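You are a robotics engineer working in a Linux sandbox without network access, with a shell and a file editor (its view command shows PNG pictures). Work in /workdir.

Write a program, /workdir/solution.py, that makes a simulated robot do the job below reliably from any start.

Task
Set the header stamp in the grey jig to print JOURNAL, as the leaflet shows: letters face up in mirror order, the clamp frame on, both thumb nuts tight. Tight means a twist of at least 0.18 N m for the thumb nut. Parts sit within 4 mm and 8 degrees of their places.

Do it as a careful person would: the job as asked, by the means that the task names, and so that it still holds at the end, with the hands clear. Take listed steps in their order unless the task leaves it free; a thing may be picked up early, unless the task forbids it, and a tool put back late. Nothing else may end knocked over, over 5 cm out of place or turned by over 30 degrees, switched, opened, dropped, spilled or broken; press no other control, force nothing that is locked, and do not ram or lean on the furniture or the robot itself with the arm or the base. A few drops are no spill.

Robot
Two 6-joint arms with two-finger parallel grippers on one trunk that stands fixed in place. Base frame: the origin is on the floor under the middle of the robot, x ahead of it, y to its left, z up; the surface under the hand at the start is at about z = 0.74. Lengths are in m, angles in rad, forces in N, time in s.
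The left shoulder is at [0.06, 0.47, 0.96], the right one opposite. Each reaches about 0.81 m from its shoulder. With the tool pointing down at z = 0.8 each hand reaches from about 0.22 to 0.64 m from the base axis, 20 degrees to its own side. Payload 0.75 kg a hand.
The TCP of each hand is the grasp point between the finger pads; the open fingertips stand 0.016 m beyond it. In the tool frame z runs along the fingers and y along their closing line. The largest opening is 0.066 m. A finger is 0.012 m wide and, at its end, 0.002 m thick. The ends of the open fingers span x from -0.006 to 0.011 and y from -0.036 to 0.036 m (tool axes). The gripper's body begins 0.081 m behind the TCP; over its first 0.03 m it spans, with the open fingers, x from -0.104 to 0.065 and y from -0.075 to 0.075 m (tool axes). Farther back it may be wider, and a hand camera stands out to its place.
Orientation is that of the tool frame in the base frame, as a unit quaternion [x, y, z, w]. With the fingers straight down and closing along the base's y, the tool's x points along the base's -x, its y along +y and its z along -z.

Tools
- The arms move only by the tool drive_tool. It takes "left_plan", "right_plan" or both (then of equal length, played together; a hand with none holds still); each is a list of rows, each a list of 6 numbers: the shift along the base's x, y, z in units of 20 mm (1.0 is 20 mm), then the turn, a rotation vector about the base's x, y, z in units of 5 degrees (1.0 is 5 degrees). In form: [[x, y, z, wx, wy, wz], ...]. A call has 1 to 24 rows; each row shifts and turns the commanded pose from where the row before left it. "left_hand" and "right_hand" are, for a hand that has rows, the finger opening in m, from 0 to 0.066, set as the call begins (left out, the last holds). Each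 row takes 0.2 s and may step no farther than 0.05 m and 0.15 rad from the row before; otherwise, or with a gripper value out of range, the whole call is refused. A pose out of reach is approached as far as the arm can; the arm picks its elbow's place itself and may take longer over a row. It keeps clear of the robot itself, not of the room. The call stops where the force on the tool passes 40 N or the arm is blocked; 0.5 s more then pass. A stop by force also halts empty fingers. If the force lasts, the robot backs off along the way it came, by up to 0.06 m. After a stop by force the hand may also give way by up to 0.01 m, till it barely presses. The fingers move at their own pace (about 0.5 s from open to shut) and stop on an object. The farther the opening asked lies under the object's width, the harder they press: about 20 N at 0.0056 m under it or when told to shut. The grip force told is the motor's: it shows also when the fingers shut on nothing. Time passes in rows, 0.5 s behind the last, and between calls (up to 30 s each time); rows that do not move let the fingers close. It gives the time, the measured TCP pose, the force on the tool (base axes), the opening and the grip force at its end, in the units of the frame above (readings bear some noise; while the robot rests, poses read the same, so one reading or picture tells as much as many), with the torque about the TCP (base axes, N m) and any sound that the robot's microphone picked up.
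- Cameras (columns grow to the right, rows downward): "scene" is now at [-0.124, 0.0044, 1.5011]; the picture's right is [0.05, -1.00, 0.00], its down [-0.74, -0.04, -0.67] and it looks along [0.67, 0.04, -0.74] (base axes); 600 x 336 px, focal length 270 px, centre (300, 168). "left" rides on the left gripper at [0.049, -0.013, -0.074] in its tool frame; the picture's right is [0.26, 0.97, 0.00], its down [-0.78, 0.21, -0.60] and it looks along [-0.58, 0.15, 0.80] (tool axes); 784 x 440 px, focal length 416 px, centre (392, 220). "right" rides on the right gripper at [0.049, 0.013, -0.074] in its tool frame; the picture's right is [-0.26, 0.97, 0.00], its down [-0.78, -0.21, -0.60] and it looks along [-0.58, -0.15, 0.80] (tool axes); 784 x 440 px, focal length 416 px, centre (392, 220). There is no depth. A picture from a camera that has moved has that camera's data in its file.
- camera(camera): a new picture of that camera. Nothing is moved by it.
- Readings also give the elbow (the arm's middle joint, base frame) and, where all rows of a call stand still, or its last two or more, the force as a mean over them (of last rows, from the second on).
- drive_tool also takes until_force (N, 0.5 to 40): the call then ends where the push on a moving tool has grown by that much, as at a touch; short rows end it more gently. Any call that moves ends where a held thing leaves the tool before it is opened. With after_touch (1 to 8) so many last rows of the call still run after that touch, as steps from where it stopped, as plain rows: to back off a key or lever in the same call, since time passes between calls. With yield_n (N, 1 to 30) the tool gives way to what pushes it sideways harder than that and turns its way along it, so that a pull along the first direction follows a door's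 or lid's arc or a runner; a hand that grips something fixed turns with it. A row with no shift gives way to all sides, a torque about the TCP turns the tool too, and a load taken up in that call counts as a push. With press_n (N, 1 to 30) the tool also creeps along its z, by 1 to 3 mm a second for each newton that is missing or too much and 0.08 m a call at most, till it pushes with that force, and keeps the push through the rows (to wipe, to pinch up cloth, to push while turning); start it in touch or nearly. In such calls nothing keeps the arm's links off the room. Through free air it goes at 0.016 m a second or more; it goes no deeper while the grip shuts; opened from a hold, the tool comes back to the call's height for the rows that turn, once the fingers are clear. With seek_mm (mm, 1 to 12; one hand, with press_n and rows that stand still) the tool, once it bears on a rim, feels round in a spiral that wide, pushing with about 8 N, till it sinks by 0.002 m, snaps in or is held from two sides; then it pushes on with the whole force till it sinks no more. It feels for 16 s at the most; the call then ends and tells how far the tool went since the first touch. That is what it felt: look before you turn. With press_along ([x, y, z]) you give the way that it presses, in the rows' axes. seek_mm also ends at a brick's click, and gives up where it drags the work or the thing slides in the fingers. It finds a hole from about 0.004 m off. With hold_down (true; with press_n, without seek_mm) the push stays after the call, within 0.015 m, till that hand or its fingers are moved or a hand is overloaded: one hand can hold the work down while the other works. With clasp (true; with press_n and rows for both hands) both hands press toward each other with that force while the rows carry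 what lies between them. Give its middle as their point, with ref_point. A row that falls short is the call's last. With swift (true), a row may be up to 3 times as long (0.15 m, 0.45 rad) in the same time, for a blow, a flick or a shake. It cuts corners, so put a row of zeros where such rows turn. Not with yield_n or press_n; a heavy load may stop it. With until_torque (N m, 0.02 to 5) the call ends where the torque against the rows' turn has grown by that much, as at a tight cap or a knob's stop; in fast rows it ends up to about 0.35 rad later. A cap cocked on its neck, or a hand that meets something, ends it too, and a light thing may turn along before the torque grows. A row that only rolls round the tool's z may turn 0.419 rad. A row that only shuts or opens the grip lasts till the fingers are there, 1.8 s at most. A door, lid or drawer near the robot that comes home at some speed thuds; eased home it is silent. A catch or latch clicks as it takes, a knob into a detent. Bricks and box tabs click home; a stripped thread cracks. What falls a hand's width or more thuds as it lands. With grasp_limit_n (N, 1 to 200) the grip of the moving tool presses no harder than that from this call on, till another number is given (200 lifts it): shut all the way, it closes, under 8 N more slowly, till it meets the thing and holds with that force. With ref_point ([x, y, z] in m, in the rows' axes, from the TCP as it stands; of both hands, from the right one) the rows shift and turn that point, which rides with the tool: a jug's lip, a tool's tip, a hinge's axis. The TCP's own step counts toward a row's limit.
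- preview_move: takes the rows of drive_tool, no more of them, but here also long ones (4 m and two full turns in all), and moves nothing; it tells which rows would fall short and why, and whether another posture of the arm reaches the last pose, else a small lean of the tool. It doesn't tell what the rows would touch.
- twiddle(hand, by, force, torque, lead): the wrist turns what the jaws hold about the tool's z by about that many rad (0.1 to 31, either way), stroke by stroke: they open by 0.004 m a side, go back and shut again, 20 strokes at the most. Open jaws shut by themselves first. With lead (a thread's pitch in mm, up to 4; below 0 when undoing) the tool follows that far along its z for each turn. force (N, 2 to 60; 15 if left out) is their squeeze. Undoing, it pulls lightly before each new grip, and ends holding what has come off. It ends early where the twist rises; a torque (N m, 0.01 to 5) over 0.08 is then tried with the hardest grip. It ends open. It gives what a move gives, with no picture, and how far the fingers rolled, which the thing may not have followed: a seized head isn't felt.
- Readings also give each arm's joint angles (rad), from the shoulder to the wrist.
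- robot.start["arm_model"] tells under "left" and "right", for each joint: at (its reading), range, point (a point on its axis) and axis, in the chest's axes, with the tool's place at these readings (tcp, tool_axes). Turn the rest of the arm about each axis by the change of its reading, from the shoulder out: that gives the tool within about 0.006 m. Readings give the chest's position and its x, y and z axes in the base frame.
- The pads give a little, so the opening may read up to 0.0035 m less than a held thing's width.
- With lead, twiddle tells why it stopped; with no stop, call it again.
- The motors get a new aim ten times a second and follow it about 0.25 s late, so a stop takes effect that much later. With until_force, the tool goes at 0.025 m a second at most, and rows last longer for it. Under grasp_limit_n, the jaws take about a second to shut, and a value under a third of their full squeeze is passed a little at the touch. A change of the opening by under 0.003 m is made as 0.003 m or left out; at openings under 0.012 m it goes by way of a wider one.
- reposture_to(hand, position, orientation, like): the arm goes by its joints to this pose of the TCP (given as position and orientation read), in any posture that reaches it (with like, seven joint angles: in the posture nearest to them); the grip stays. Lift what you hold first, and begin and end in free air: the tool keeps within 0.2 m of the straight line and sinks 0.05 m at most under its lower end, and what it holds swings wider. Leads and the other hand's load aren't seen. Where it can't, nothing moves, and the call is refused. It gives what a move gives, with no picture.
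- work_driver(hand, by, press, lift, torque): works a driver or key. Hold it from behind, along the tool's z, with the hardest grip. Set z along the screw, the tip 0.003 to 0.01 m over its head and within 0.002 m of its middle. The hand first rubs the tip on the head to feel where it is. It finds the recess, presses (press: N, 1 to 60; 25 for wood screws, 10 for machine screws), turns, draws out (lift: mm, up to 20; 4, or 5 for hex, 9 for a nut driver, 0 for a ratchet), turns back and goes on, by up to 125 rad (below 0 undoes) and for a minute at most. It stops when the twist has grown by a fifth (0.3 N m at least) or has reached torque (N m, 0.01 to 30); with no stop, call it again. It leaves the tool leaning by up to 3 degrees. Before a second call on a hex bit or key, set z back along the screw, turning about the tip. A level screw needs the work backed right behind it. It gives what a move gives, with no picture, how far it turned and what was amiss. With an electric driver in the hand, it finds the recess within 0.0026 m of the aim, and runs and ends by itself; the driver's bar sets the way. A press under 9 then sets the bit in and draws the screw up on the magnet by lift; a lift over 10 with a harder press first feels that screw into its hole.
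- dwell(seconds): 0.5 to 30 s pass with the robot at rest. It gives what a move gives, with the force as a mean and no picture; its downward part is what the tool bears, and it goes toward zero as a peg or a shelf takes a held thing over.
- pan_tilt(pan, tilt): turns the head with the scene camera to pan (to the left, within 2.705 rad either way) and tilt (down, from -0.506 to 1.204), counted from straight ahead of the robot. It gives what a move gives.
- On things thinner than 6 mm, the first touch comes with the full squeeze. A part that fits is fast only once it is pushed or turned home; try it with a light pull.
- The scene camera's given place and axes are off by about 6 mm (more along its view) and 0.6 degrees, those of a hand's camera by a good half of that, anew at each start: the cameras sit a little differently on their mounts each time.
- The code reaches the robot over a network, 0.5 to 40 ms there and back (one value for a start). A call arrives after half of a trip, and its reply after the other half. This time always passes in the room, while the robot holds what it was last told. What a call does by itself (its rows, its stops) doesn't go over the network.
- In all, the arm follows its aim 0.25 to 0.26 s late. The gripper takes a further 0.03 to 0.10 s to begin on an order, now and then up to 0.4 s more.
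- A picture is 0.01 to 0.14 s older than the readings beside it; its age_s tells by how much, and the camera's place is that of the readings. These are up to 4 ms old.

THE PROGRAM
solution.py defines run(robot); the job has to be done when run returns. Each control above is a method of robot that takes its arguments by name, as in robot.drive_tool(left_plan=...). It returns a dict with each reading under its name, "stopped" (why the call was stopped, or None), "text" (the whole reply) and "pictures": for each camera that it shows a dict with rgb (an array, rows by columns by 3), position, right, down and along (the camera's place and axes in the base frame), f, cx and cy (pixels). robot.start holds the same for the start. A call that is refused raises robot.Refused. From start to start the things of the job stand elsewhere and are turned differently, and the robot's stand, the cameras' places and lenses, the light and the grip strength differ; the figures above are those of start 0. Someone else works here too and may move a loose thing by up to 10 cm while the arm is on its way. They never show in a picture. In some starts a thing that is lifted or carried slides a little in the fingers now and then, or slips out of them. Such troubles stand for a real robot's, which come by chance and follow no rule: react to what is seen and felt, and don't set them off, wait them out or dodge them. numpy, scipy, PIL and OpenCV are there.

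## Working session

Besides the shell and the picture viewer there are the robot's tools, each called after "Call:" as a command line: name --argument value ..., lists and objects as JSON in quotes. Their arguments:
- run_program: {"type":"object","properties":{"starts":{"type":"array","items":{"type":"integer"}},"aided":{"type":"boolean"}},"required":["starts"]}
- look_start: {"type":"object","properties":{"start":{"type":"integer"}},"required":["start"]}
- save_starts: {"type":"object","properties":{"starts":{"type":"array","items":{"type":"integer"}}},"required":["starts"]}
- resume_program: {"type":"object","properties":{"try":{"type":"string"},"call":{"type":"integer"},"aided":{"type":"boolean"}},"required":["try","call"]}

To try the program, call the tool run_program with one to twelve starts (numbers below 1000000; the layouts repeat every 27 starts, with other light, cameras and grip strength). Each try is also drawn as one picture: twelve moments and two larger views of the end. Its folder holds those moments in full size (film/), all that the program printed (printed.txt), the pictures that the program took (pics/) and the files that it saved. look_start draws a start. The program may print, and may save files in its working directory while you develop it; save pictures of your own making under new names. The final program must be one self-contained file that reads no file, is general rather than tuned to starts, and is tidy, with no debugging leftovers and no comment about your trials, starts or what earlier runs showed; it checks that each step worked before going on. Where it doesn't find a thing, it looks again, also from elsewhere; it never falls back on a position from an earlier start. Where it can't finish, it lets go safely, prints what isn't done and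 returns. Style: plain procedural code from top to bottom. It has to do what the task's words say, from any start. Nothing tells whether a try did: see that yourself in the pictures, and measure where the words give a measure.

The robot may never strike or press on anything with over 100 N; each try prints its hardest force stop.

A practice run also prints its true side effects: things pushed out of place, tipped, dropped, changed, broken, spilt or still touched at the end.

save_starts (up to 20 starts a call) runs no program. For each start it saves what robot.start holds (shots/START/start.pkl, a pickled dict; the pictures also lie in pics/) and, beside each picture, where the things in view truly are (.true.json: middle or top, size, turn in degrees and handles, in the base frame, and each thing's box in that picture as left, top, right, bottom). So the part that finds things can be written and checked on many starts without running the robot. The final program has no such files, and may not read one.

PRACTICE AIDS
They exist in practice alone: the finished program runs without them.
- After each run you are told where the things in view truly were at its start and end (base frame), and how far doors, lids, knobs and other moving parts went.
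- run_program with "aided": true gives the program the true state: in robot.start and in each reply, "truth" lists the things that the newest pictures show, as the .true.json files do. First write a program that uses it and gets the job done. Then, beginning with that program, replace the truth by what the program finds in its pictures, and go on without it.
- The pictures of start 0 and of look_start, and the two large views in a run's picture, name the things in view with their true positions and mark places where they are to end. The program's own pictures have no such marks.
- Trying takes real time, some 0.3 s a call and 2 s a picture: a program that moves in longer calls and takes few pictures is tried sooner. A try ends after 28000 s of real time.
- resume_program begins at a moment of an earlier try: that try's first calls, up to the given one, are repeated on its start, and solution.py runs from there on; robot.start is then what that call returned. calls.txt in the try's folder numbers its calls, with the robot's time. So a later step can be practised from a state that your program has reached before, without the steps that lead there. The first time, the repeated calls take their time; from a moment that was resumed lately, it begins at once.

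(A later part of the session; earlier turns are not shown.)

```bash
cd /workdir && cat src/d_arms.py src/e_plan.py
```

```text
# ---------------------------------------------------------------- moving the soft arms
# A joint rests behind its aim, by gravity and against the way it last turned. So every exact move ends alike,
# coming down from above, and what it misses by is taken off the next aim.

DOWN = turn(Y, 180)
SINKING = np.array([-0.004, -0.006, -0.003, 0, 0, 0])
RISING = np.array([0.006, -0.034, -0.014, 0, 0, 0])
HALTED = np.array([0, -0.018, -0.007, 0, 0, 0])
WIDE, CLEAR = 66.0, TABLE + 80
HAND_ENDS = np.array([[x, y, z] for x, half, z in ((-6, 35, 16), (6, 35, 16), (65, 30, -61), (65, 60, -81), (-104, 45, -81),
                                                   (-70, 75, -81), (40, 75, -81)) for y in (-half, half)], float)


def take_readings(world, reply):
    for arm in world.arms:
        turned = Rotation.from_quat(reply[arm.name + "_orientation"]).as_matrix()
        arm.q = joints(arm.shoulder, pose(1000 * np.array(reply[arm.name + "_position"]), turned))
        arm.gap = 1000 * reply[arm.name + "_finger_gap"]
        arm.twist = -turned[:, 2] @ reply[arm.name + "_wrist_torque"]


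def tool_of(arm):
    return true_tool(arm, arm.q)


def reset_aim(arm):
    arm.aim = forward(arm.shoulder, arm.q + HALTED)


def rows_for(step):
    return max(norm(step[:3]) / 49, norm(step[3:]) / 0.147)


def drive(world, arm, steps, gap=None, pace=1.0, **options):
    """Moves the arm's aim by these steps. False where the robot stopped the move."""
    rows, aim = [], arm.aim
    for step in steps:
        count = int(rows_for(step) / pace) + 1
        rows += [(np.r_[step[:3] / 20, np.degrees(step[3:]) / 5] / count).tolist()] * count
        aim = moved(aim, step)
    fingers = {} if gap is None else {arm.name + "_hand": min(gap, WIDE) / 1000}
    for first in range(0, len(rows), 24):
        reply = world.robot.drive_tool(**{arm.name + "_plan": rows[first:first + 24]}, **(fingers if first == 0 else {}), **options)
        take_readings(world, reply)
        if reply["stopped"]:
            reset_aim(arm)
            return False
    arm.aim = aim
    return True


def roll(world, arm, angle, **options):
    """Rolls the hand about the line of its fingers, in long rows where the robot takes them."""
    step = np.r_[0, 0, 0, angle * arm.aim[:3, 2]]
    try:
        return drive(world, arm, [step], pace=2.8, **options)
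    except world.robot.Refused:
        return drive(world, arm, [step], **options)


def follow(world, arm, path, gap=None):
    """Aims the arm at these joint angles in turn."""
    aims = [arm.aim] + [forward(arm.shoulder, q) for q in path]
    return drive(world, arm, [between(a, b) for a, b in zip(aims, aims[1:])], gap)


def set_fingers(world, arm, gap):
    drive(world, arm, [np.zeros(6)], gap)


def lowest(arm, tool):
    ends = HAND_ENDS if arm.load is None else np.vstack([HAND_ENDS, carry(arm.grip, arm.load.shape.points)])
    return carry(tool, ends)[:, 2].min()


def aloft(arm, tool):
    return moved(tool, max(0.0, CLEAR - lowest(arm, tool)) * Z)


def drawn_back(tool):
    """Where the hand may turn without coming near what stands at the back of the table."""
    return moved(tool, min(0.0, 570 - tool[0, 3]) * X)


def lift_path(arm, height):
    rises = [rise for rise in (2, 12, 32) if rise < height - 2] + [height]
    return [read_joints(arm, moved(tool_of(arm), rise * Z)) + RISING for rise in rises]


def last_stretch(arm, tool):
    leads = ((14, RISING), (11, RISING * [1, 0.5, 1, 0, 0, 0]), (7, SINKING), (3, SINKING), (0, SINKING))
    return [read_joints(arm, moved(tool, rise * Z)) + lead for rise, lead in leads]


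def learn_miss(arm, tool, gain):
    """Allows in further aims for what the hand has missed this pose by, but not for being held up. Gives the miss."""
    miss = between(tool, tool_of(arm))
    lesson = between(forward(arm.shoulder, read_joints(arm, tool)), forward(arm.shoulder, arm.q))
    arm.aim = moved(arm.aim, gain * lesson * [1, 1, 1, 0.7, 0.7, 0.7])
    return miss


def travel(world, arm, tool, gap=None):
    """Goes up, over all that stands on the table, and from above to a true pose of the tool."""
    now, above = tool_of(arm), aloft(arm, moved(tool, 14 * Z))
    path = lift_path(arm, aloft(arm, now)[2, 3] - now[2, 3])
    if norm(between(now, tool)[3:]) > 0.3 or norm((tool - now)[:2, 3]) > 60:
        a, b = read_joints(arm, drawn_back(aloft(arm, now))), read_joints(arm, drawn_back(above))
        fine = [read_joints(arm, aloft(arm, drawn_back(true_tool(arm, q)))) + RISING for q in np.linspace(a, b, 150)]
        for q, onward in zip(fine, fine[1:]):
            if rows_for(between(forward(arm.shoulder, path[-1]), forward(arm.shoulder, onward))) > 0.98:
                path.append(q)
    if above[2, 3] > tool[2, 3] + 16:
        path.append(read_joints(arm, above) + RISING)
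    arrived = follow(world, arm, path + last_stretch(arm, tool), gap)
    if arrived:
        learn_miss(arm, tool, 0.9)
    return arrived


def park(world, arm):
    place = pose((300, 0.85 * arm.shoulder[1], 980), DOWN)
    if norm(between(tool_of(arm), place)[:3]) > 45:
        travel(world, arm, place)


def line_up(world, arm, grip, goal, tolerance, length=0.0, gap=None):
    """Comes down, anew if need be, till the pose `grip` (in the tool's axes) meets its goal; length weighs the yaw."""
    tool = goal @ inv(grip)
    for attempt in range(6):
        rise = lift_path(arm, 2) if tool_of(arm)[2, 3] < tool[2, 3] + 8 else []
        if not follow(world, arm, rise + last_stretch(arm, tool), gap if attempt == 0 else None):
            return False
        miss = between(goal, tool_of(arm) @ grip)
        if miss[2] > 6:
            return False
        learn_miss(arm, tool, 0.6)
        if norm(miss[:2]) + length * abs(miss[5]) < tolerance * (1 + 0.15 * attempt) and abs(miss[2]) < 2.5:
            return True
    return False


def sink(world, arm, grip, goal):
    """Goes on down to the goal. Gives the height over it at which the pose `grip` stays."""
    now = tool_of(arm) @ grip
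    count = int(max(0.0, now[2, 3] - goal[2, 3]) / 4.5) + 1
    heights = np.linspace(now[2, 3] - goal[2, 3], 0, count + 1)[1:]
    follow(world, arm, [read_joints(arm, moved(goal, height * Z) @ inv(grip)) + SINKING for height in heights])
    return (tool_of(arm) @ grip)[2, 3] - goal[2, 3]


def swing(world, arm, tool, shifts):
    """Swings the fingers round a pose by the wrist alone, which sticks far less than the arm."""
    wrist, aims = carry(tool, -HAND * Z), []
    for x, y, yaw in shifts:
        R = Rotation.from_rotvec(np.cross(tool[:3, 2], (x, y, 0)) / HAND + np.radians(yaw) * tool[:3, 2]).as_matrix() @ tool[:3, :3]
        aims.append(read_joints(arm, pose(wrist + HAND * R[:, 2], R)) + SINKING)
    follow(world, arm, aims)


def work_down(world, arm, goal, enough):
    """Sinks the held part, wiggling it where it is held up, till it is within `enough` of the goal's height."""
    for reach in (0, 2, 3.5):
        if reach:
            turns = np.linspace(0, 4 * np.pi, 15)
            circles = np.c_[reach * np.cos(turns), reach * np.sin(turns), 0.35 * reach * np.sin(1.5 * turns)]
            swing(world, arm, goal @ inv(arm.grip), [*circles, np.zeros(3)])
        else:
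            sink(world, arm, arm.grip, goal)
        if (tool_of(arm) @ arm.grip)[2, 3] - goal[2, 3] < enough:
            return True
    return False


# ---------------------------------------------------------------- choosing grips

CORNER, CELLS, COARSE = np.array([150.0, -640.0]), (700, 1280), 4
LIMITS = np.array([[-2.6, -1.2, BENT + 0.26, -2.9, 0.25, -2.95], [2.6, 1.205, 2.6, 2.9, 2.12, 2.95]])
EASE = np.array([0.3, 0.08, 0.4, 0.3, 0.3, 0.4])
OPENING, PAD, DETOUR = 15.0, 11.0, 7.0


def finger_points(rises):
    """Points round a finger, and for each how much of the spare opening it takes."""
    rows = [(x, y, 16 - d, spare) for d in rises for x in (-6 - 0.2 * d, 0, 6 + 0.33 * d)
            for y, spare in ((-1, 0), (0, 0.5), (0, 1), (2 + 0.31 * d, 1))]
    return np.array(rows, float)


TIPS, KNUCKLES = finger_points((0, 4, 8, 12, 16, 22)), finger_points((34, 48, 62, 76))
PALM = np.array([[x, y, -81] for x in np.linspace(-104, 65, 11) for y in np.linspace(-75, 75, 9)
                 if abs(y) < 76 + min(0, x + 70, 40 - x) * 0.8] + [[65, y, -61] for y in (-30, -10, 10, 30)], float)


def grip_at(point, closing, tilt, roll=0):
    """The tool's pose with its pads on a point: closing line turned from y, rolled off the level, tool tilted about it."""
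    R = turn(Z, closing) @ turn(X, roll) @ turn(Y, tilt) @ DOWN
    return pose(np.array(point, float) - PAD * R[:, 2], R)


def over_tips(tilt):
    return 5 * np.cos(np.radians(tilt)) + 6 * abs(np.sin(np.radians(tilt)))


def new_part(name, shape, grips, symmetry, fuss):
    """grips: (tool pose, width held, effort); fuss: the lean of the tool, in degrees, that begins to matter at the stamp."""
    tools, widths, efforts = map(np.array, zip(*grips))
    turns = np.array([pose(R=turn(Z, 360 * k / symmetry)) for k in range(symmetry)])
    return Bag(name=name, shape=shape, tools=tools, widths=widths, efforts=efforts, turns=turns, fuss=fuss,
               pose=None, last=None, goal=None, done=False)


def new_parts():
    parts, tilts = {}, range(-180, 180, 5)
    for letter in WORD:
        grips = [(grip_at((0, y, 25), closing, tilt), 20, (y / 4) ** 2)
                 for closing in (-90, 90) for tilt in tilts for y in (-4, -2, 0, 1, 2, 3, 4, 5)]
        grips += [(grip_at((0, 0, z), closing, tilt), WIDTH[letter], 2) for closing in (0, 180) for tilt in tilts for z in (12, 24)]
        parts[letter] = new_part(letter, LETTERS[letter], grips, 1, 16)
    grips = [(grip_at((0, y, 1.5 + over_tips(tilt)), 90, tilt), 40, (y / 18) ** 2)
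             for tilt in range(-42, 43, 3) for y in range(-80, 81, 10)]
    grips += [(grip_at((np.sign(tilt), side * 81.9, 1.5 + over_tips(tilt)), 0, tilt), 48.2, 4) for tilt in range(-36, 37, 3) for side in SIDES]
    parts["frame"] = new_part("frame", FRAME, grips, 2, 20)
    grips = [(grip_at((0, 0, 3.2 + over_tips(tilt)), 0, tilt), NUT_WIDTH, 0) for tilt in [*range(-44, 45, 2), -1, 1]]
    for name in ("first nut", "second nut"):
        parts[name] = new_part(name, NUT, grips, 36, 3)
    return parts


def cells(points):
    return np.clip((points[..., :2] - CORNER).astype(int), 0, np.array(CELLS) - 1)


def standing(world, but=None):
    """The shapes and poses of all that is known to stand on the table."""
    return [(STAMP, world.stamp.pose)] + [(p.shape, p.pose) for p in world.parts.values() if p.pose is not None and p is not but]


def height_maps(world, part):
    """Heights over the table of all but one part, grown sideways by 1, 4, 7 and 16 mm."""
    covered = cv2.resize((~world.bare).astype(np.uint8), CELLS[::-1], interpolation=cv2.INTER_NEAREST)
    heights = (11.0 * covered - 7 * cv2.erode(covered, np.ones((29, 29), np.uint8))).astype(np.float32)
    for shape, T in standing(world, part) + world.rests:
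        for low, high, radius, _ in shape.solids:
            outline = (low + high)[:2] / 2 + radius * ROUND if radius else [(x, y) for x in (low[0], high[0]) for y in (low[1], high[1])]
            corners = carry(T, [(*xy, z) for xy in outline for z in (low[2], high[2] + 2 * (shape is not NUT and bool(shape.prints)))])
            inside = np.zeros(CELLS, np.uint8)
            cv2.fillConvexPoly(inside, cv2.convexHull(cells(corners)[:, ::-1].astype(np.int32)), 1)
            heights[inside > 0] = np.maximum(heights[inside > 0], corners[:, 2].max() - TABLE)
    back = max(world.stamp.pose[0, 3] + 200, 0 if part.pose is None else part.pose[0, 3] + 45)
    heights = np.maximum(heights, 4 * (CORNER[0] + np.arange(CELLS[0], dtype=np.float32)[:, None] - np.float32(back)))
    return [cv2.dilate(heights, cv2.getStructuringElement(cv2.MORPH_ELLIPSE, (2 * r + 1,) * 2)) for r in (1, 4, 7, 16)]


def strain(arm, tools):
    """How near tool poses bring the arm to its limits; inf beyond them."""
    q = read_joints(arm, tools)
    room = np.minimum(q - LIMITS[0], LIMITS[1] - q)
    return np.where(room.min(-1) > 0, 3 * (np.maximum(0, 1 - room / EASE) ** 2).sum(-1), np.inf)


def clearance(heights, tools, points):
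    placed = points @ tools[:, :3, :3].transpose(0, 2, 1) + tools[:, None, :3, 3]
    i = cells(placed)
    return (placed[..., 2] - TABLE - heights[i[..., 0], i[..., 1]]).min(1)


def both_fingers(points, widths):
    one = points[:, :3] + (widths[:, None] + OPENING * points[:, 3])[..., None] / 2 * Y
    return np.concatenate([one, one * [1, -1, 1]], 1)


def grip_costs(arm, part, place, tools, widths, maps):
    """For each symmetry of a part at a place and each grip: how awkward it is; inf where the hand can't be there."""
    tools = place @ part.turns[:, None] @ tools
    lean = np.degrees(np.arccos(np.clip(-tools[..., 2, 2], -1, 1)))
    costs = np.where(lean < 48, strain(arm, tools) + (lean / 28) ** 2, np.inf)
    ok = np.isfinite(costs)
    if ok.any():
        tools, widths = tools[ok], np.broadcast_to(widths, ok.shape)[ok]
        tips = both_fingers(TIPS, widths)
        body = np.concatenate([both_fingers(KNUCKLES, widths), np.broadcast_to(PALM, (len(tools), *PALM.shape))], 1)
        free = (clearance(maps[0], tools, tips) > 0.2) & (clearance(maps[2], tools, body) > 3)
        tight = 1.0 * (clearance(maps[1], tools, tips) < 0.2) + np.clip((16 - clearance(maps[3], tools, body)) / 6, 0, 3)
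        costs[ok] += np.where(free, tight, np.inf)
    return costs


def free_spots(world, part, maps):
    """Poses on the bare table, with room all round, where a part can be put down to be taken anew."""
    room = cv2.distanceTransform((maps[0] < 1).astype(np.uint8), cv2.DIST_L2, 5)
    x, y = np.meshgrid(np.arange(290.0, 470, 15), np.arange(-260.0, 261, 15))
    points, spots = np.c_[x.ravel(), y.ravel(), np.full(x.size, TABLE)], []
    axis = np.outer(np.linspace(-1, 1, 7), Y) * max(0, part.shape.points[:, 1].max() - 20)
    for yaw in range(0, 360 // len(part.turns), 30):
        i = cells(points[:, None] + axis @ turn(Z, yaw).T)
        least = room[i[..., 0], i[..., 1]].min(1)
        worth = np.where(least > 34, np.minimum(least, 65) - norm(points[:, :2] - [370, 0]) / 8, -np.inf)
        for _ in range(3):
            best = worth.argmax()
            if np.isfinite(worth[best]):
                spots.append(pose(points[best], turn(Z, yaw)))
            worth[norm(points - points[best]) < 70] = -np.inf
    return spots


def cheapest_way(world, part, maps, tools, widths, beginnings, leeway, direct=True):
    """The best of these grips and where to take the part with it: to its goal, or first to a free spot."""
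    def at_goal(arm, tools, widths):
        lean = np.degrees(np.arccos(np.clip(-tools[:, 2, 2], -1, 1)))
        return grip_costs(arm, part, part.goal @ pose(leeway), tools, widths, maps) + (lean / part.fuss) ** 2

    def consider(best, arm, place, costs, final):
        total = beginnings[arm.name].min(0) + costs.min(0)
        k = total.argmin()
        if total[k] >= best.cost:
            return best
        return Bag(cost=total[k], arm=arm, width=widths[k], final=final, place=place @ part.turns[costs[:, k].argmin()],
                   grip=inv(part.turns[beginnings[arm.name][:, k].argmin()] @ tools[k]))

    best, arms = Bag(cost=np.inf), [arm for arm in world.arms if np.isfinite(beginnings[arm.name]).any()]
    for arm in arms if direct else ():
        best = consider(best, arm, part.goal, at_goal(arm, tools, widths), True)
    if best.cost > DETOUR and arms:
        endings = [at_goal(arm, part.tools, part.widths).min(0) + part.efforts for arm in world.arms]
        for spot in free_spots(world, part, maps):
            onward = min((grip_costs(arm, part, spot, part.tools[ok], part.widths[ok], maps) + ending[ok]).min(initial=np.inf)
                         for arm, ending in zip(world.arms, endings) for ok in [np.isfinite(ending)])
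            for arm in arms:
                costs = grip_costs(arm, part, moved(spot, leeway[2] * Z), tools, widths, maps)
                best = consider(best, arm, spot, costs + onward + DETOUR, False)
    return best


def plan_pick(world, part):
    maps = height_maps(world, part)
    picks = {arm.name: grip_costs(arm, part, part.pose, part.tools, part.widths, maps) + part.efforts for arm in world.arms}
    ok = np.isfinite(np.vstack(list(picks.values()))).any(0)
    return cheapest_way(world, part, maps, part.tools[ok], part.widths[ok], {name: c[:, ok] for name, c in picks.items()}, Z)


def plan_place(world, arm, direct):
    holding = {other.name: np.full((1, 1), 0 if other is arm else np.inf) for other in world.arms}
    leeway = (0, 2.5 * (arm.load.name in WORD), 3.5)
    return cheapest_way(world, arm.load, height_maps(world, arm.load), inv(arm.grip)[None], np.array([arm.width]), holding, leeway, direct)
```

```bash
cd /workdir && cat src/f_find.py
```

```text
# ---------------------------------------------------------------- looking and finding

GROUND = np.stack(np.meshgrid(*[CORNER[k] + COARSE * (np.arange(CELLS[k] // COARSE) + 0.5) for k in (0, 1)], [TABLE],
                              indexing="ij"), -1)[:, :, 0]
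REST = Bag(solids=[box(28, 125, (-14, -10), BEECH)] + [box(28, (s * 66, s * 78), (-10, 0), BEECH) for s in SIDES], prints=())


def camera_pose(picture):
    axes = np.array([picture["right"], picture["down"], picture["along"]], float).T
    return pose(1000 * np.array(picture["position"]), Rotation.from_matrix(axes).as_matrix())


def grid_poses(xs, ys, z, yaws):
    spots = np.array([(x, y, z) for x in xs for y in ys], float)
    poses = np.repeat([pose(R=turn(Z, yaw)) for yaw in yaws], len(spots), 0)
    poses[:, :3, 3] = np.tile(spots, (len(yaws), 1))
    return poses


def scan(view, shape, poses, count, away=()):
    """The few poses, well apart, at which a shape's colours match a distant view best."""
    middle = pose(poses[:, :3, 3].mean(0))
    points, colours = (a[:220] for a in painted(view, shape, middle, (), WOOD))
    worth = np.concatenate([likeness(view, view.colours[0], points, colours, poses[k:k + 2000]) for k in range(0, len(poses), 2000)])
    found = []
    for T in away:
        worth[(np.abs(carry(inv(T), poses[:, :3, 3])[:, :2]) < (48, 200)).all(1)] = -1
    for _ in range(count):
        found.append(poses[worth.argmax()])
        worth[norm(poses[:, :3, 3] - found[-1][:3, 3]) < 45] = -1
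    return found


def overview(world):
    for arm in world.arms:
        park(world, arm)
    world.robot.pan_tilt(pan=0.0, tilt=0.9)
    picture = world.robot.camera(camera="scene")["pictures"]["scene"]
    return new_view(picture, camera_pose(picture))


def sight_stamp(world, arm, view):
    """Where the view shows enough of the stamp, learns from it where the arm truly stands."""
    others = standing(world)[1:] + ([] if arm.load is None else [(arm.load.shape, tool_of(arm) @ arm.grip)])
    if len(seen_edges(view, STAMP, world.stamp.pose, others)[0]) < 110:
        return False
    J = stamp_steps(world, arm, arm.q)
    doubt = J @ world.doubt @ J.T + spread(0.6, 0.25)
    fit = locate(view, STAMP, world.stamp.pose, doubt, others, search=np.trace(doubt[:3, :3]) > 6)
    fit = fit_edges(view, STAMP, fit.pose, fit.pose, doubt + spread(1, 0.5), others, (2, 1.5, 1.5))
    if fit.score < 0.55:
        return False
    known = np.linalg.inv(np.linalg.inv(2 * fit.known + 1e-4 * np.eye(6)) + spread(0.2, 0.08))
    world.sights.append(Bag(arm=arm, q=arm.q, pose=inv(view.cam) @ fit.pose, known=known, misfit=0))
    calibrate(world)
    return True


def look(world, arm):
    view = new_view(world.robot.camera(camera=arm.name)["pictures"][arm.name], true_camera(arm, arm.q))
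    view.free = finger_mask(view, tool_of(arm), arm.gap)
    view.sighted = sight_stamp(world, arm, view)
    view.cam = true_camera(arm, arm.q)
    view.free = finger_mask(view, tool_of(arm), arm.gap)
    return view


def make_way(world, arm):
    for other in world.arms:
        if other is not arm:
            park(world, other)


def look_at(world, arm, point, distance, yaw, lean=0):
    """Looks at a point between the open fingers, with the hand turned about as wished and within easy reach."""
    wish = turn(Z, -SHOULDER_SIDE[arm.name] * yaw) @ turn(Y, lean) @ DOWN
    steps = np.radians([(a, b, c) for a in range(-40, 41, 8) for b in range(-40, 41, 8) for c in range(-90, 91, 15)])
    tools = np.tile(np.eye(4), (len(steps), 1, 1))
    tools[:, :3, :3] = Rotation.from_rotvec(steps * [1, 1, 0]).as_matrix() @ Rotation.from_rotvec(steps * Z).as_matrix() @ wish
    eye = arm.mount[:3, 3]
    tools[:, :3, 3] = point - tools[:, :3, :3] @ (eye + distance * (12 * Z - eye) / norm(12 * Z - eye))
    low = (tools[:, 2, :3] @ HAND_ENDS.T).min(1) + tools[:, 2, 3]
    tools[:, 2, 3] += np.maximum(0, CLEAR - low)
    costs = (strain(arm, tools) + (steps ** 2) @ [6, 6, 1.5] + np.maximum(0, CLEAR - low) / 15
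             + np.maximum(0, np.abs(tools[:, 0, 3] - 420) - 160) / 5)
    if not np.isfinite(costs.min()):
        return None
    make_way(world, arm)
    travel(world, arm, tools[costs.argmin()], WIDE)
    return look(world, arm)


def nearer_arm(world, point):
    return min(world.arms, key=lambda arm: norm(point - arm.shoulder))


def find_stamp(world):
    """Finds the stamp in the head's view, and lets each hand learn its errors by looking at it from several sides."""
    scene = overview(world)
    for guess in scan(scene, STAMP, grid_poses(range(360, 620, 5), range(-280, 280, 7), TABLE, (-8, 0, 8)), 3):
        world.stamp, world.sights = Bag(first=guess, pose=guess), []
        for arm in world.arms:
            arm.errors = np.zeros(15)
        calibrate(world)
        if all(learn_arm(world, arm) for arm in world.arms):
            return True
    return False


def learn_arm(world, arm):
    side, seen = SHOULDER_SIDE[arm.name], 0
    for n, (y, distance, yaw, lean) in enumerate(((0, 310, 45, 0), (20, 280, 0, 0), (20, 220, 90, 0), (70, 170, -90, 20), (30, 170, 90, -10),
                                                  (60, 180, 0, -10), (0, 250, 70, 10), (40, 220, -40, 10), (40, 200, 120, 0))):
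        if seen >= 6 or n - seen > 3:
            break
        view = look_at(world, arm, carry(world.stamp.pose, (0, side * y, FLOOR)), distance, yaw, lean)
        seen += view is not None and view.sighted
    return seen >= 4


def refind(world, view, part, doubt, search=False):
    """Measures a part anew near its known pose. False where the view doesn't show it there."""
    for wide in ([True] if search else [False, True]):
        fit = locate(view, part.shape, part.pose, doubt * (4 if wide and not search else 1), standing(world, part),
                     None if part.name in WORD else WOOD, wide)
        if fit.count >= 30 and fit.score > 0.5 and fit.alike > 0.5:
            part.pose = fit.pose
            return True
    return False


def blobs(view, mask, z, areas):
    """The middles, at height z, of the patches of a mask whose areas (mm²) lie within bounds."""
    count, _, stats, middles = cv2.connectedComponentsWithStats((mask & view.free).astype(np.uint8))
    places = on_level(view, middles[1:], z)
    depth = carry(inv(view.cam), places)[:, 2]
    area = stats[1:, cv2.CC_STAT_AREA] * (depth / view.f) ** 2
    return places[(area > areas[0]) & (area < areas[1]) & (depth < 480) & (places[:, 0] < 770) & (np.abs(places[:, 1]) < 560)]


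def face_colours(letter):
    """Points on a letter's face and round it, with their colours."""
    points = np.array([(x, y, 33) for x in np.arange(-11, 11.1, 1.1) for y in np.arange(-11, 11.1, 1.1)])
    ink = cv2.blur(LETTERS[letter].prints[0][1].astype(np.float32), (5, 5))
    red = sample(ink, (points[:, None, :2] + 10) * INK)
    plate = (np.abs(points[:, :2]) < (9.75, WIDTH[letter] / 2 - 0.2)).all(1)[:, None]
    return points, np.where(plate, red * RED + (1 - red) * WHITE[0], (120, 125, 120))


def read_letter(view, place):
    """The likeliest letters, with their poses, for a red patch."""
    guesses, near = [], np.arange(-3, 3.1, 1.5)
    poses = grid_poses(place[0] + near, place[1] + near, place[2] - 33, range(-180, 180, 12))
    for letter in WORD:
        worth = likeness(view, view.colours[0], *face_colours(letter), poses) + 0.02 * poses[:, 0, 0]
        for _ in range(2 if letter == "O" else 1):
            best = worth.argmax()
            guesses.append((worth[best], letter, poses[best]))
            worth[np.abs(poses[:, :2, 0] @ poses[best, :2, 0]) > 0.6] = -1
    return sorted(guesses, key=lambda guess: -guess[0])[:2]


def explained(view, place, parts, z):
    """Whether the patch at a place belongs to one of these parts, whose middles lie z over their undersides."""
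    return any(norm(on_level(view, project(view, carry(p.pose, z * Z)), place[2]) - place) < 9 for p in parts if p.pose is not None)


def notice(world, view):
    """Takes note of letters and nuts that the view shows at new places."""
    colours, loose = view.colours[0], np.diag(np.r_[2.5, 2.5, 2.5, 0.01, 0.01, 0.1] ** 2)
    wood = np.median(colours[view.free & (colours[..., 2] > 0.15)], 0) if (colours[..., 2] > 0.15).mean() > 0.1 else channels(WOOD)
    for place in blobs(view, colours[..., 1] > wood[1] + 0.38, TABLE + 35, (30, 240)):
        if explained(view, place, [world.parts[letter] for letter in WORD], 33):
            continue
        fits = [(locate(view, LETTERS[letter], T, loose, standing(world, world.parts[letter]), None, False), letter)
                for worth, letter, T in read_letter(view, place) if worth > 0.5]
        fits = [(fit, letter) for fit, letter in fits if fit.count >= 50 and fit.alike > 0.6 and fit.score + fit.alike > 1.36]
        if fits:
            fit, letter = max(fits, key=lambda entry: entry[0].score + 2 * entry[0].alike)
            part = world.parts[letter]
            if not part.done:
                before = part.pose if part.pose is not None else part.last
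                backwards = letter in "NO" and before is not None and fit.pose[:2, 0] @ before[:2, 0] < 0
                part.pose = fit.pose @ pose(R=turn(Z, 180 * backwards))
    nuts = [part for part in world.parts.values() if part.shape is NUT]
    for place in blobs(view, colours[..., 2] > wood[2] + 0.28, TABLE + 10, (200, 900)):
        missing = [nut for nut in nuts if nut.pose is None]
        if not missing or explained(view, place, nuts, 10) or (np.abs(carry(inv(world.stamp.pose), place)[:2]) < (40, 125)).all():
            continue
        fit = locate(view, NUT, pose(place - 10 * Z), np.diag(np.r_[3, 3, 1, 0.01, 0.01, 0.01] ** 2), standing(world))
        if fit.count >= 70 and fit.score > 0.5 and fit.alike > 0.6:
            missing[0].pose = fit.pose


def chart(world, view, reach):
    """Marks the bare table that a view shows within reach of its camera. Gives where it shows the table at all."""
    pixels = project(view, GROUND)
    shown = in_view(view, pixels) & (norm(GROUND - view.cam[:3, 3]) < reach)
    rgb = sample(cv2.blur(view.rgb, (3, 3)), pixels)
    world.bare |= shown & (rgb[..., 0] > 1.22 * rgb[..., 2] + 4)
    return shown


def survey(world):
    """The head's view, set right by the stamp, and how much the table's places stand out in it."""
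    scene = overview(world)
    fit = locate(scene, STAMP, world.stamp.pose, spread(8, 0.05), standing(world)[1:])
    scene.cam = moved(scene.cam, between(fit.pose, world.stamp.pose)[:3])
    chart(world, scene, 1200)
    plain = channels(cv2.medianBlur(scene.rgb.astype(np.uint8), 13))
    contrast = np.clip(norm(cv2.GaussianBlur(channels(scene.rgb) - plain, (0, 0), 0.8)) * 12 - 1, 0, 1)
    return scene, sample(cv2.dilate(contrast, np.ones((3, 3), np.uint8)), project(scene, GROUND + 10 * Z))


def search(world, parts, views):
    """Looks closely at what stands out on the table, first near where the parts last were, till they are found."""
    scene, weight = survey(world)
    for shape, T in standing(world) + world.rests:
        weight[(np.abs(carry(inv(T), GROUND)[..., :2]) < np.abs(shape.solids[0][1][:2]).clip(15) + 15).all(-1)] *= 0.1
    weight = (weight + 0.01) * ((np.abs(GROUND[..., 0] - 480) < 235) & (np.abs(GROUND[..., 1] - world.stamp.pose[1, 3]) < 400))
    for part in parts:
        if part.pose is None and part.last is not None:
            weight *= 0.2 + np.exp(-(norm(GROUND - part.last[:3, 3]) / 120) ** 2)
    side = 0
    for n in range(views):
        if all(part.pose is not None for part in parts):
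            break
        blurred = cv2.GaussianBlur(weight, (0, 0), 30 / COARSE) * np.where(side * GROUND[..., 1] > 0, 4, 1)
        point = GROUND.reshape(-1, 3)[blurred.argmax()]
        arm = nearer_arm(world, point)
        view, side = look_at(world, arm, point, 260, (20, 60, -20, 90)[n % 4], 12), SHOULDER_SIDE[arm.name]
        weight[norm(GROUND - point) < 45] *= 0.4
        if view is not None:
            notice(world, view)
            weight[cv2.erode(chart(world, view, 400).astype(np.uint8), np.ones((11, 11), np.uint8)) > 0] *= 0.05
    return all(part.pose is not None for part in parts)


def find_frame(world):
    frame = world.parts["frame"]
    poses = grid_poses(range(260, 700, 7), world.stamp.pose[1, 3] + np.arange(-260, 261, 10), TABLE + 8, range(-90, 90, 7))
    for guess in scan(survey(world)[0], FRAME, poses, 3, [world.stamp.pose]):
        for yaw in (20, 60):
            view = look_at(world, nearer_arm(world, guess[:3, 3]), guess[:3, 3], 270, yaw, 5)
            frame.pose = guess
            if view is not None and refind(world, view, frame, np.diag(np.r_[12, 12, 7, 0.02, 0.02, 0.08] ** 2), True):
                if not world.rests and frame.pose[2, 3] > TABLE + 8:
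                    world.rests.append((REST, frame.pose))
                return True
            frame.pose = None
    return False
```

```bash
cd /workdir && cat src/g_job.py
```

```text
# ---------------------------------------------------------------- the job

RESTING = np.diag(np.r_[2, 2, 1.5, 0.015, 0.015, 0.05] ** 2)
TIGHT, WRIST_FRICTION, STROKE, NUT_GAP = 0.18, 0.04, 2.85, 38.0
IN_HAND = np.diag(np.r_[2, 0.6, 2, 0.03, 0.1, 0.03] ** 2)


def lose(part):
    part.last, part.pose, part.done = part.pose if part.pose is not None else part.last, None, False


def pick(world, part):
    """Looks at a part from above its grip, takes it and checks the hold. Gives the arm that holds it, or None."""
    for _ in range(3):
        plan, before = plan_pick(world, part), part.pose
        if not np.isfinite(plan.cost):
            return None
        arm, tool = plan.arm, part.pose @ inv(plan.grip)
        make_way(world, arm)
        travel(world, arm, moved(tool, max(40, CLEAR - 6 - lowest(arm, tool)) * tool[:3, 2] / tool[2, 2]), WIDE)
        view = look(world, arm)
        if not refind(world, view, part, RESTING):
            lose(part)
        notice(world, view)
        if part.pose is None:
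            return None
        if part.shape is NUT:
            part.pose = pose(part.pose[:3, 3], before[:3, :3])
        change = between(before, part.pose)
        if norm(change[:3]) + 60 * norm(change[3:]) < 9:
            break
    else:
        return None
    if not line_up(world, arm, plan.grip, moved(part.pose, 4 * Z), 1.4, gap=plan.width + OPENING):
        return None
    sink(world, arm, plan.grip, part.pose)
    set_fingers(world, arm, 0)
    if abs(arm.gap - plan.width + 1.5) > 3.5:
        set_fingers(world, arm, plan.width + OPENING)
        return None
    arm.load, arm.grip, arm.width = part, inv(tool_of(arm)) @ part.pose, plan.width
    lose(part)
    return arm


def holding(arm):
    return arm.gap > arm.width - 6


def measure_grip(world, arm, view):
    """Measures how the part sits in the fingers. False where the view doesn't show it there."""
    tool, axes = tool_of(arm), np.kron(np.eye(2), tool_of(arm)[:3, :3])
    for wide in (False, True):
        fit = locate(view, arm.load.shape, tool @ arm.grip, axes @ IN_HAND @ axes.T * (4 if wide else 1), (), None, wide)
        if fit.count >= 30 and fit.score > 0.55:
            arm.grip = inv(tool) @ fit.pose
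            return True
    return False


def letter_place(world, letter, packed=False):
    """A letter's y in the pocket: against its neighbour as that stands, or with the whole row packed to the right end."""
    k = WORD.index(letter)
    end = -POCKET_END + sum(WIDTH[other] for other in WORD[:k])
    if k and not packed:
        end = max(end, (inv(world.stamp.pose) @ world.parts[WORD[k - 1]].pose)[1, 3] + WIDTH[WORD[k - 1]] / 2)
    return end + WIDTH[letter] / 2


def goal_of(world, part):
    if part.name in WORD:
        return world.stamp.pose @ pose((0, letter_place(world, part.name), FLOOR))
    if part.shape is FRAME:
        return world.stamp.pose @ pose(RIM * Z)
    return world.stamp.pose @ pose((0, part.side * STUD_Y, THREAD_TOP))


def insert_letter(world, arm, goal):
    """Lowers the held letter into the pocket beside its neighbour, and pushes the row together with it."""
    letter = arm.load.name
    room = POCKET_END - letter_place(world, letter) - WIDTH[letter] / 2
    aside = min(3.5, room / 2 + 0.3)
    if not (line_up(world, arm, arm.grip, goal @ pose((0, max(aside, 3), 37)), 1.6)
            and line_up(world, arm, arm.grip, goal @ pose((0, aside, 11)), 0.9)
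            and work_down(world, arm, goal @ pose((0, aside, -0.5)), 3.5)):
        return False
    if letter != WORD[-1]:
        tool, along = goal @ pose((0, aside, -0.5)) @ inv(arm.grip), world.stamp.pose[:2, 1]
        before = (inv(world.stamp.pose) @ tool_of(arm) @ arm.grip)[1, 3]
        push = min(12, before - letter_place(world, letter, True) + 3)
        swing(world, arm, tool, [(*(-share * push * along), 0) for share in (0.35, 0.7, 1)])
        after = (inv(world.stamp.pose) @ tool_of(arm) @ arm.grip)[1, 3]
        swing(world, arm, tool, [(*((after - before) * along), 0)])
    return True


def insert_frame(world, arm, goal):
    return (line_up(world, arm, arm.grip, moved(goal, 29 * Z), 0.8, 70)
            and all(work_down(world, arm, moved(goal, height * Z), enough) for height, enough in ((16, 4), (9, 4), (-2, 7))))


def start_nut(world, arm, goal):
    return line_up(world, arm, arm.grip, moved(goal, 9 * Z), 0.7) and work_down(world, arm, moved(goal, -Z), 3.5)


def put_down(world, arm, spot):
    line_up(world, arm, arm.grip, moved(spot, 5 * Z), 3)
    return sink(world, arm, arm.grip, moved(spot, -Z)) < 5


def way_in(part, final):
    """The height from which a part is looked at before it is lowered, and what lowers it."""
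    if not final:
        return 25, put_down
    return (55, insert_letter) if part.name in WORD else (45, insert_frame) if part.shape is FRAME else (26, start_nut)


def place(world, arm):
    """Takes the held part to its goal, or else to a free spot or back where it was, and lets go there."""
    part = arm.load
    for attempt in range(7):
        part.goal = goal_of(world, part)
        plan = plan_place(world, arm, attempt < 5)
        if not np.isfinite(plan.cost):
            plan = Bag(final=False, place=part.last)
        height, put = way_in(part, plan.final)
        hover = moved(plan.place, height * Z) @ inv(arm.grip)
        travel(world, arm, hover)
        if not holding(arm):
            break
        before, stamp = arm.grip, world.stamp.pose
        seen = measure_grip(world, arm, look(world, arm))
        change = between(before, arm.grip)
        if attempt < 6 and (norm(change[:3]) + 40 * norm(change[3:]) > 6 or not seen and attempt < 1):
            continue
        if put(world, arm, world.stamp.pose @ inv(stamp) @ plan.place) or attempt == 6:
            part.pose, arm.load = tool_of(arm) @ arm.grip, None
            set_fingers(world, arm, arm.width + OPENING)
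            travel(world, arm, hover)
            set_fingers(world, arm, WIDE)
            view = look(world, arm)
            if not refind(world, view, part, RESTING):
                lose(part)
            elif plan.final and part.name in WORD[1:]:
                refind(world, view, world.parts[WORD[WORD.index(part.name) - 1]], RESTING)
            return
        if not holding(arm):
            break
    part.last, arm.load = tool_of(arm), None
    travel(world, arm, aloft(arm, tool_of(arm)), WIDE)


def seated(world, part):
    miss = between(goal_of(world, part), part.pose)
    if part.shape is NUT:
        return norm(miss[:2]) < 2.5 and miss[2] < 3 and lean_of(part.pose) < 8
    if part.shape is FRAME:
        return norm(miss[:2]) < 3 and abs(miss[2]) < 2 and lean_of(part.pose) < 2.5
    slack = (inv(world.stamp.pose) @ part.pose)[1, 3] - letter_place(world, part.name, True)
    return (abs(miss[0]) < 2 and -2.5 < slack < {"A": 2, "L": 5}.get(part.name, 6) and abs(miss[2]) < 2.5
            and lean_of(part.pose) < 4 and abs(miss[5]) < 0.1)


def fit_part(world, part):
    for _ in range(8):
        if part.pose is None and not (find_frame(world) if part.shape is FRAME else search(world, [part], 12)):
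            return False
        part.goal = goal_of(world, part)
        arm = pick(world, part)
        if arm is not None:
            place(world, arm)
            if part.pose is not None and seated(world, part):
                return True
    return False


def grip_nut(world, arm, pads, wrist):
    """Lets go of a nut on its stud, rolls the wrist to an angle, and grips the nut anew. pads: where the pads are to be."""
    if holding(arm):
        set_fingers(world, arm, NUT_GAP)
    follow(world, arm, lift_path(arm, max(2, pads[2, 3] + PAD + 14 - tool_of(arm)[2, 3])))
    if abs(wrist - arm.q[5]) > 0.1:
        roll(world, arm, wrist - arm.q[5])
    q = read_joints(arm, pads @ pose(-PAD * Z))
    goal = true_tool(arm, np.r_[q[:5], wrist]) @ pose(PAD * Z)
    line_up(world, arm, pose(PAD * Z), goal, 1.1, gap=NUT_GAP)
    miss = between(goal, tool_of(arm) @ pose(PAD * Z))
    if norm(miss[:2]) > 3 or abs(miss[2]) > 3.5:
        return False
    set_fingers(world, arm, 0)
    return holding(arm)


def twist_tight(world, arm, pads):
    """Twists a run-down nut on in small steps, from fresh grips, till the fingers only slip. Gives the twists felt."""
    peaks = []
    while len(peaks) < 5 or len(peaks) < 10 and sorted(peaks)[-2] < TIGHT + WRIST_FRICTION < max(peaks) + 0.08:
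        twists = [0.0]
        if grip_nut(world, arm, pads, arm.q[5] if arm.q[5] < STROKE - 0.4 else -STROKE):
            while len(twists) < 6 and roll(world, arm, 0.065) and holding(arm):
                twists.append(arm.twist)
        peaks.append(max(twists))
    return sorted(peaks)[-2] - WRIST_FRICTION


def tighten(world, nut):
    """Runs a nut down its stud, stroke by stroke, and twists it tight."""
    middle = carry(world.stamp.pose, (0, nut.side * STUD_Y, FRAME_TOP + 10))
    arm = nearer_arm(world, middle)
    outward = (middle - arm.shoulder) * [1, 1, 0] / norm((middle - arm.shoulder)[:2])
    leans = np.arange(0, 14, 0.5)
    choices = np.array([pose(middle, turn(np.cross(outward, Z), lean) @ DOWN) for lean in leans])
    pads = choices[(strain(arm, choices @ pose(-PAD * Z)) + (leans / 5) ** 2).argmin()]
    hover = moved(pads @ pose(-PAD * Z), 30 * Z)
    make_way(world, arm)
    travel(world, arm, true_tool(arm, np.r_[read_joints(arm, hover)[:5], np.clip(arm.q[5], -2, 2)]), WIDE)
    for _ in range(4):
        arm.width = NUT_WIDTH
        set_fingers(world, arm, NUT_GAP)
        for _ in range(9):
            if grip_nut(world, arm, pads, -STROKE) and not roll(world, arm, 2 * STROKE, until_torque=0.08):
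                break
        twist = twist_tight(world, arm, pads)
        if holding(arm):
            set_fingers(world, arm, NUT_GAP)
        travel(world, arm, moved(tool_of(arm), 30 * Z))
        set_fingers(world, arm, WIDE)
        nut.pose = pose(middle - 10 * Z)
        seen = refind(world, look(world, arm), nut, RESTING)
        if twist >= TIGHT and seen and nut.pose[2, 3] < TABLE + FRAME_TOP + 2:
            return True
    return False


def new_world(robot):
    world = Bag(robot=robot, parts=new_parts(), rests=[], bare=np.zeros(GROUND.shape[:2], bool))
    world.arms = [Bag(name=name, shoulder=np.array([60, 470 * side, 960.0]), errors=np.zeros(15), load=None)
                  for name, side in SHOULDER_SIDE.items()]
    take_readings(world, robot.start)
    for arm in world.arms:
        reset_aim(arm)
        arm.mount = inv(tool_of(arm)) @ camera_pose(robot.start["pictures"][arm.name])
    world.parts["first nut"].side, world.parts["second nut"].side = SIDES
    return world


def run(robot):
    world = new_world(robot)
    if find_stamp(world):
        find_frame(world)
        search(world, [part for part in world.parts.values() if part.shape is not FRAME], 9)
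        for part in world.parts.values():
            part.done = fit_part(world, part) and (part.shape is not NUT or tighten(world, part))
            if not part.done:
                break
    for arm in world.arms:
        park(world, arm)
```

```bash
cd /workdir && ls runs && cat dev/sm.sh && cat dev/load.py && cat dev/p1.py && cat dev/xc.py && ls dev && ls runs/015_start9 | head -30
```

```text
002_start1
004_start0
005_start25
006_start15
006_start17
007_start15
008_start6
009_start6
010_start1
010_start6
011_start1
012_start1
013_start1
014_start1
015_start22
015_start9
grep -E 'SEATED|DONE|TIGHT|TWIST|END|False|!|Trace|Error|NONE' $1/log.txt | grep -v 'stamp .* False\|DONE.*True\|roll .* False' | cut -c1-${2:-150}
import glob as _g
for f in sorted(_g.glob('/workdir/src/*.py'))+['/workdir/dev/vis.py']: exec(compile(open(f).read(),f,'exec'))
exec(open('dev/load.py').read())
lay=pickle.load(open('dev/lay.pkl','rb'))
def mkworld(s):
    w=Bag(parts=new_parts(),rests=[],bare=(GROUND[...,0]>228))
    w.arms=[Bag(name=n,shoulder=np.array([60,470*sd,960.0]),errors=np.zeros(15),load=None) for n,sd in SHOULDER_SIDE.items()]
    P=lambda t,z:pose((t['centre'][0]*1000,t['centre'][1]*1000,z),turn(Z,t['yaw']+90))
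    w.stamp=Bag(pose=pose((515,20,740)));nuts=['first nut','second nut'];ls=[]
    w.parts["first nut"].side, w.parts["second nut"].side = SIDES
    for t in lay[s]:
        if 'stamp block' in t['name']: w.stamp.pose=P(t,740)
        if 'clamp frame' in t['name']: w.parts['frame'].pose=P(t,754);w.rests=[(REST,P(t,754))]
        if 'thumb nut' in t['name'] and nuts: w.parts[nuts.pop(0)].pose=P(t,740)
        if 'tray' in t['name']:
            T=P(t,740);w.bare&=~(np.abs(carry(inv(T),GROUND)[...,:2])<(75,60)).all(-1)
            for n,(x,y) in (dict(J=(-33,-25),A=(-33,25),N=(33,-25),L=(33,25)) if 'teal' in t['name'] else dict(O=(-33,25),R=(-33,-25),U=(33,25))).items(): w.parts[n].pose=T@pose((x,y,4))
    return w
if __name__=='__main__':
  for s in map(int,sys.argv[1:]):
    w=mkworld(s);out=[];t0=time.time()
    for n,p in w.parts.items():
        p.goal=goal_of(w,p)
        if p.pose is not None:
          txt=n[0]+':'
          for leg in range(3):
            pl=plan_pick(w,p)
            if not np.isfinite(pl.cost): txt+='FAIL';break
            T=p.pose@inv(pl.grip);txt+=f"{pl.arm.name[0]}{pl.cost:.0f}/{np.degrees(np.arccos(-T[2,2])):.0f}"+(f"@{inv(pl.grip)[1,3]+PAD*inv(pl.grip)[1,2]:.0f}" if n=='frame' else '')
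            if pl.final: break
            p.pose=pl.place;txt+='>'
          out.append(txt)
        p.pose=p.goal if p.shape is not NUT else moved(p.goal,-12*Z)
    print(s,' '.join(out),f'{time.time()-t0:.0f}s',flush=True)

def nut_truth(w, arm):
    v = look(w, arm)
    L = [t for t in DEV.truth if t['name'] == 'thumb nut']
    return [(t['centre'], t['yaw'], t.get('tilt')) for t in L], [(t['centre'], t['yaw']) for t in DEV.truth if t['name'] == 'header stamp block']
def rep(w, arm, tag):
    r = DEV.last
    say(tag, 'tool in stamp', pp(inv(w.stamp.pose) @ tool_of(arm)), 'q', arm.q, 'aim-q', (joints(arm.shoulder, arm.aim) - arm.q) * 1000, f'gap {arm.gap:.1f}', 'F', r[arm.name + '_ft_force'], 'T', r[arm.name + '_wrist_torque'], r[arm.name + '_grasp_force'])
def roll(w, arm, to, gap=None, down=0):
    q = joints(arm.shoulder, arm.aim); by = to - q[5]; n = int(abs(by) / 0.41) + 1
    row = np.r_[0, 0, -down / 20 / n, np.degrees(arm.aim[:3, 2] * by / n) / 5].tolist()
    arm.aim = moved(arm.aim @ pose(R=turn(Z, np.degrees(by))), -down * Z)
    r = w.robot.drive_tool(**{arm.name + '_plan': [row] * n}, **({} if gap is None else {arm.name + '_hand': gap / 1000}))
    take_readings(w, r)
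    if r['stopped']: reset_aim(arm)
def centre(w, arm, z=66.5):
    set_fingers(w, arm, 38)
    T = tool_of(arm); R = turn(Z, yaw_of(T @ pose(R=DOWN))) @ DOWN
    line_up(w, arm, np.eye(4), pose(carry(w.stamp.pose, (-0.4, -92, z)), R), 0.8)
    set_fingers(w, arm, 0); rep(w, arm, 'shut')
def twist(w, arm, by, n, torque):
    row = np.r_[0, 0, 0, np.degrees(arm.aim[:3, 2] * by / n) / 5].tolist(); q0 = arm.q[5]; t0 = DEV.t
    r = w.robot.drive_tool(**{arm.name + '_plan': [row] * n}, until_torque=torque)
    take_readings(w, r)
    if r['stopped']: reset_aim(arm)
    else: arm.aim = arm.aim @ pose(R=turn(Z, np.degrees(by)))
    rep(w, arm, f'twist {by} {n} {torque} went {arm.q[5] - q0:.3f} in {DEV.t - t0:.1f}s'); say(nut_truth(w, arm))
ba.py
base.py
cal.py
e1.py
e2.py
e3.py
e4.py
e5.py
hooks.py
kin0.py
lay.pkl
load.py
m.py
mont.py
nl.sh
p1.py
plot.py
shapes0.py
sm.sh
vis.py
x1.py
x2.py
xc.py
calls.txt
d038_refind.jpg
d055_refind.jpg
d061_grip.jpg
d067_refind.jpg
d070_refind.jpg
d076_grip.jpg
d088_refind.jpg
d091_refind.jpg
d096_grip.jpg
d108_refind.jpg
d110_refind.jpg
d115_grip.jpg
d124_refind.jpg
d126_refind.jpg
d131_grip.jpg
d139_grip.jpg
d145_grip.jpg
d149_grip.jpg
d152_grip.jpg
d157_grip.jpg
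d164_refind.jpg
d166_refind.jpg
d175_grip.jpg
d178_grip.jpg
d184_refind.jpg
d186_refind.jpg
d192_grip.jpg
d203_refind.jpg
d206_refind.jpg
```

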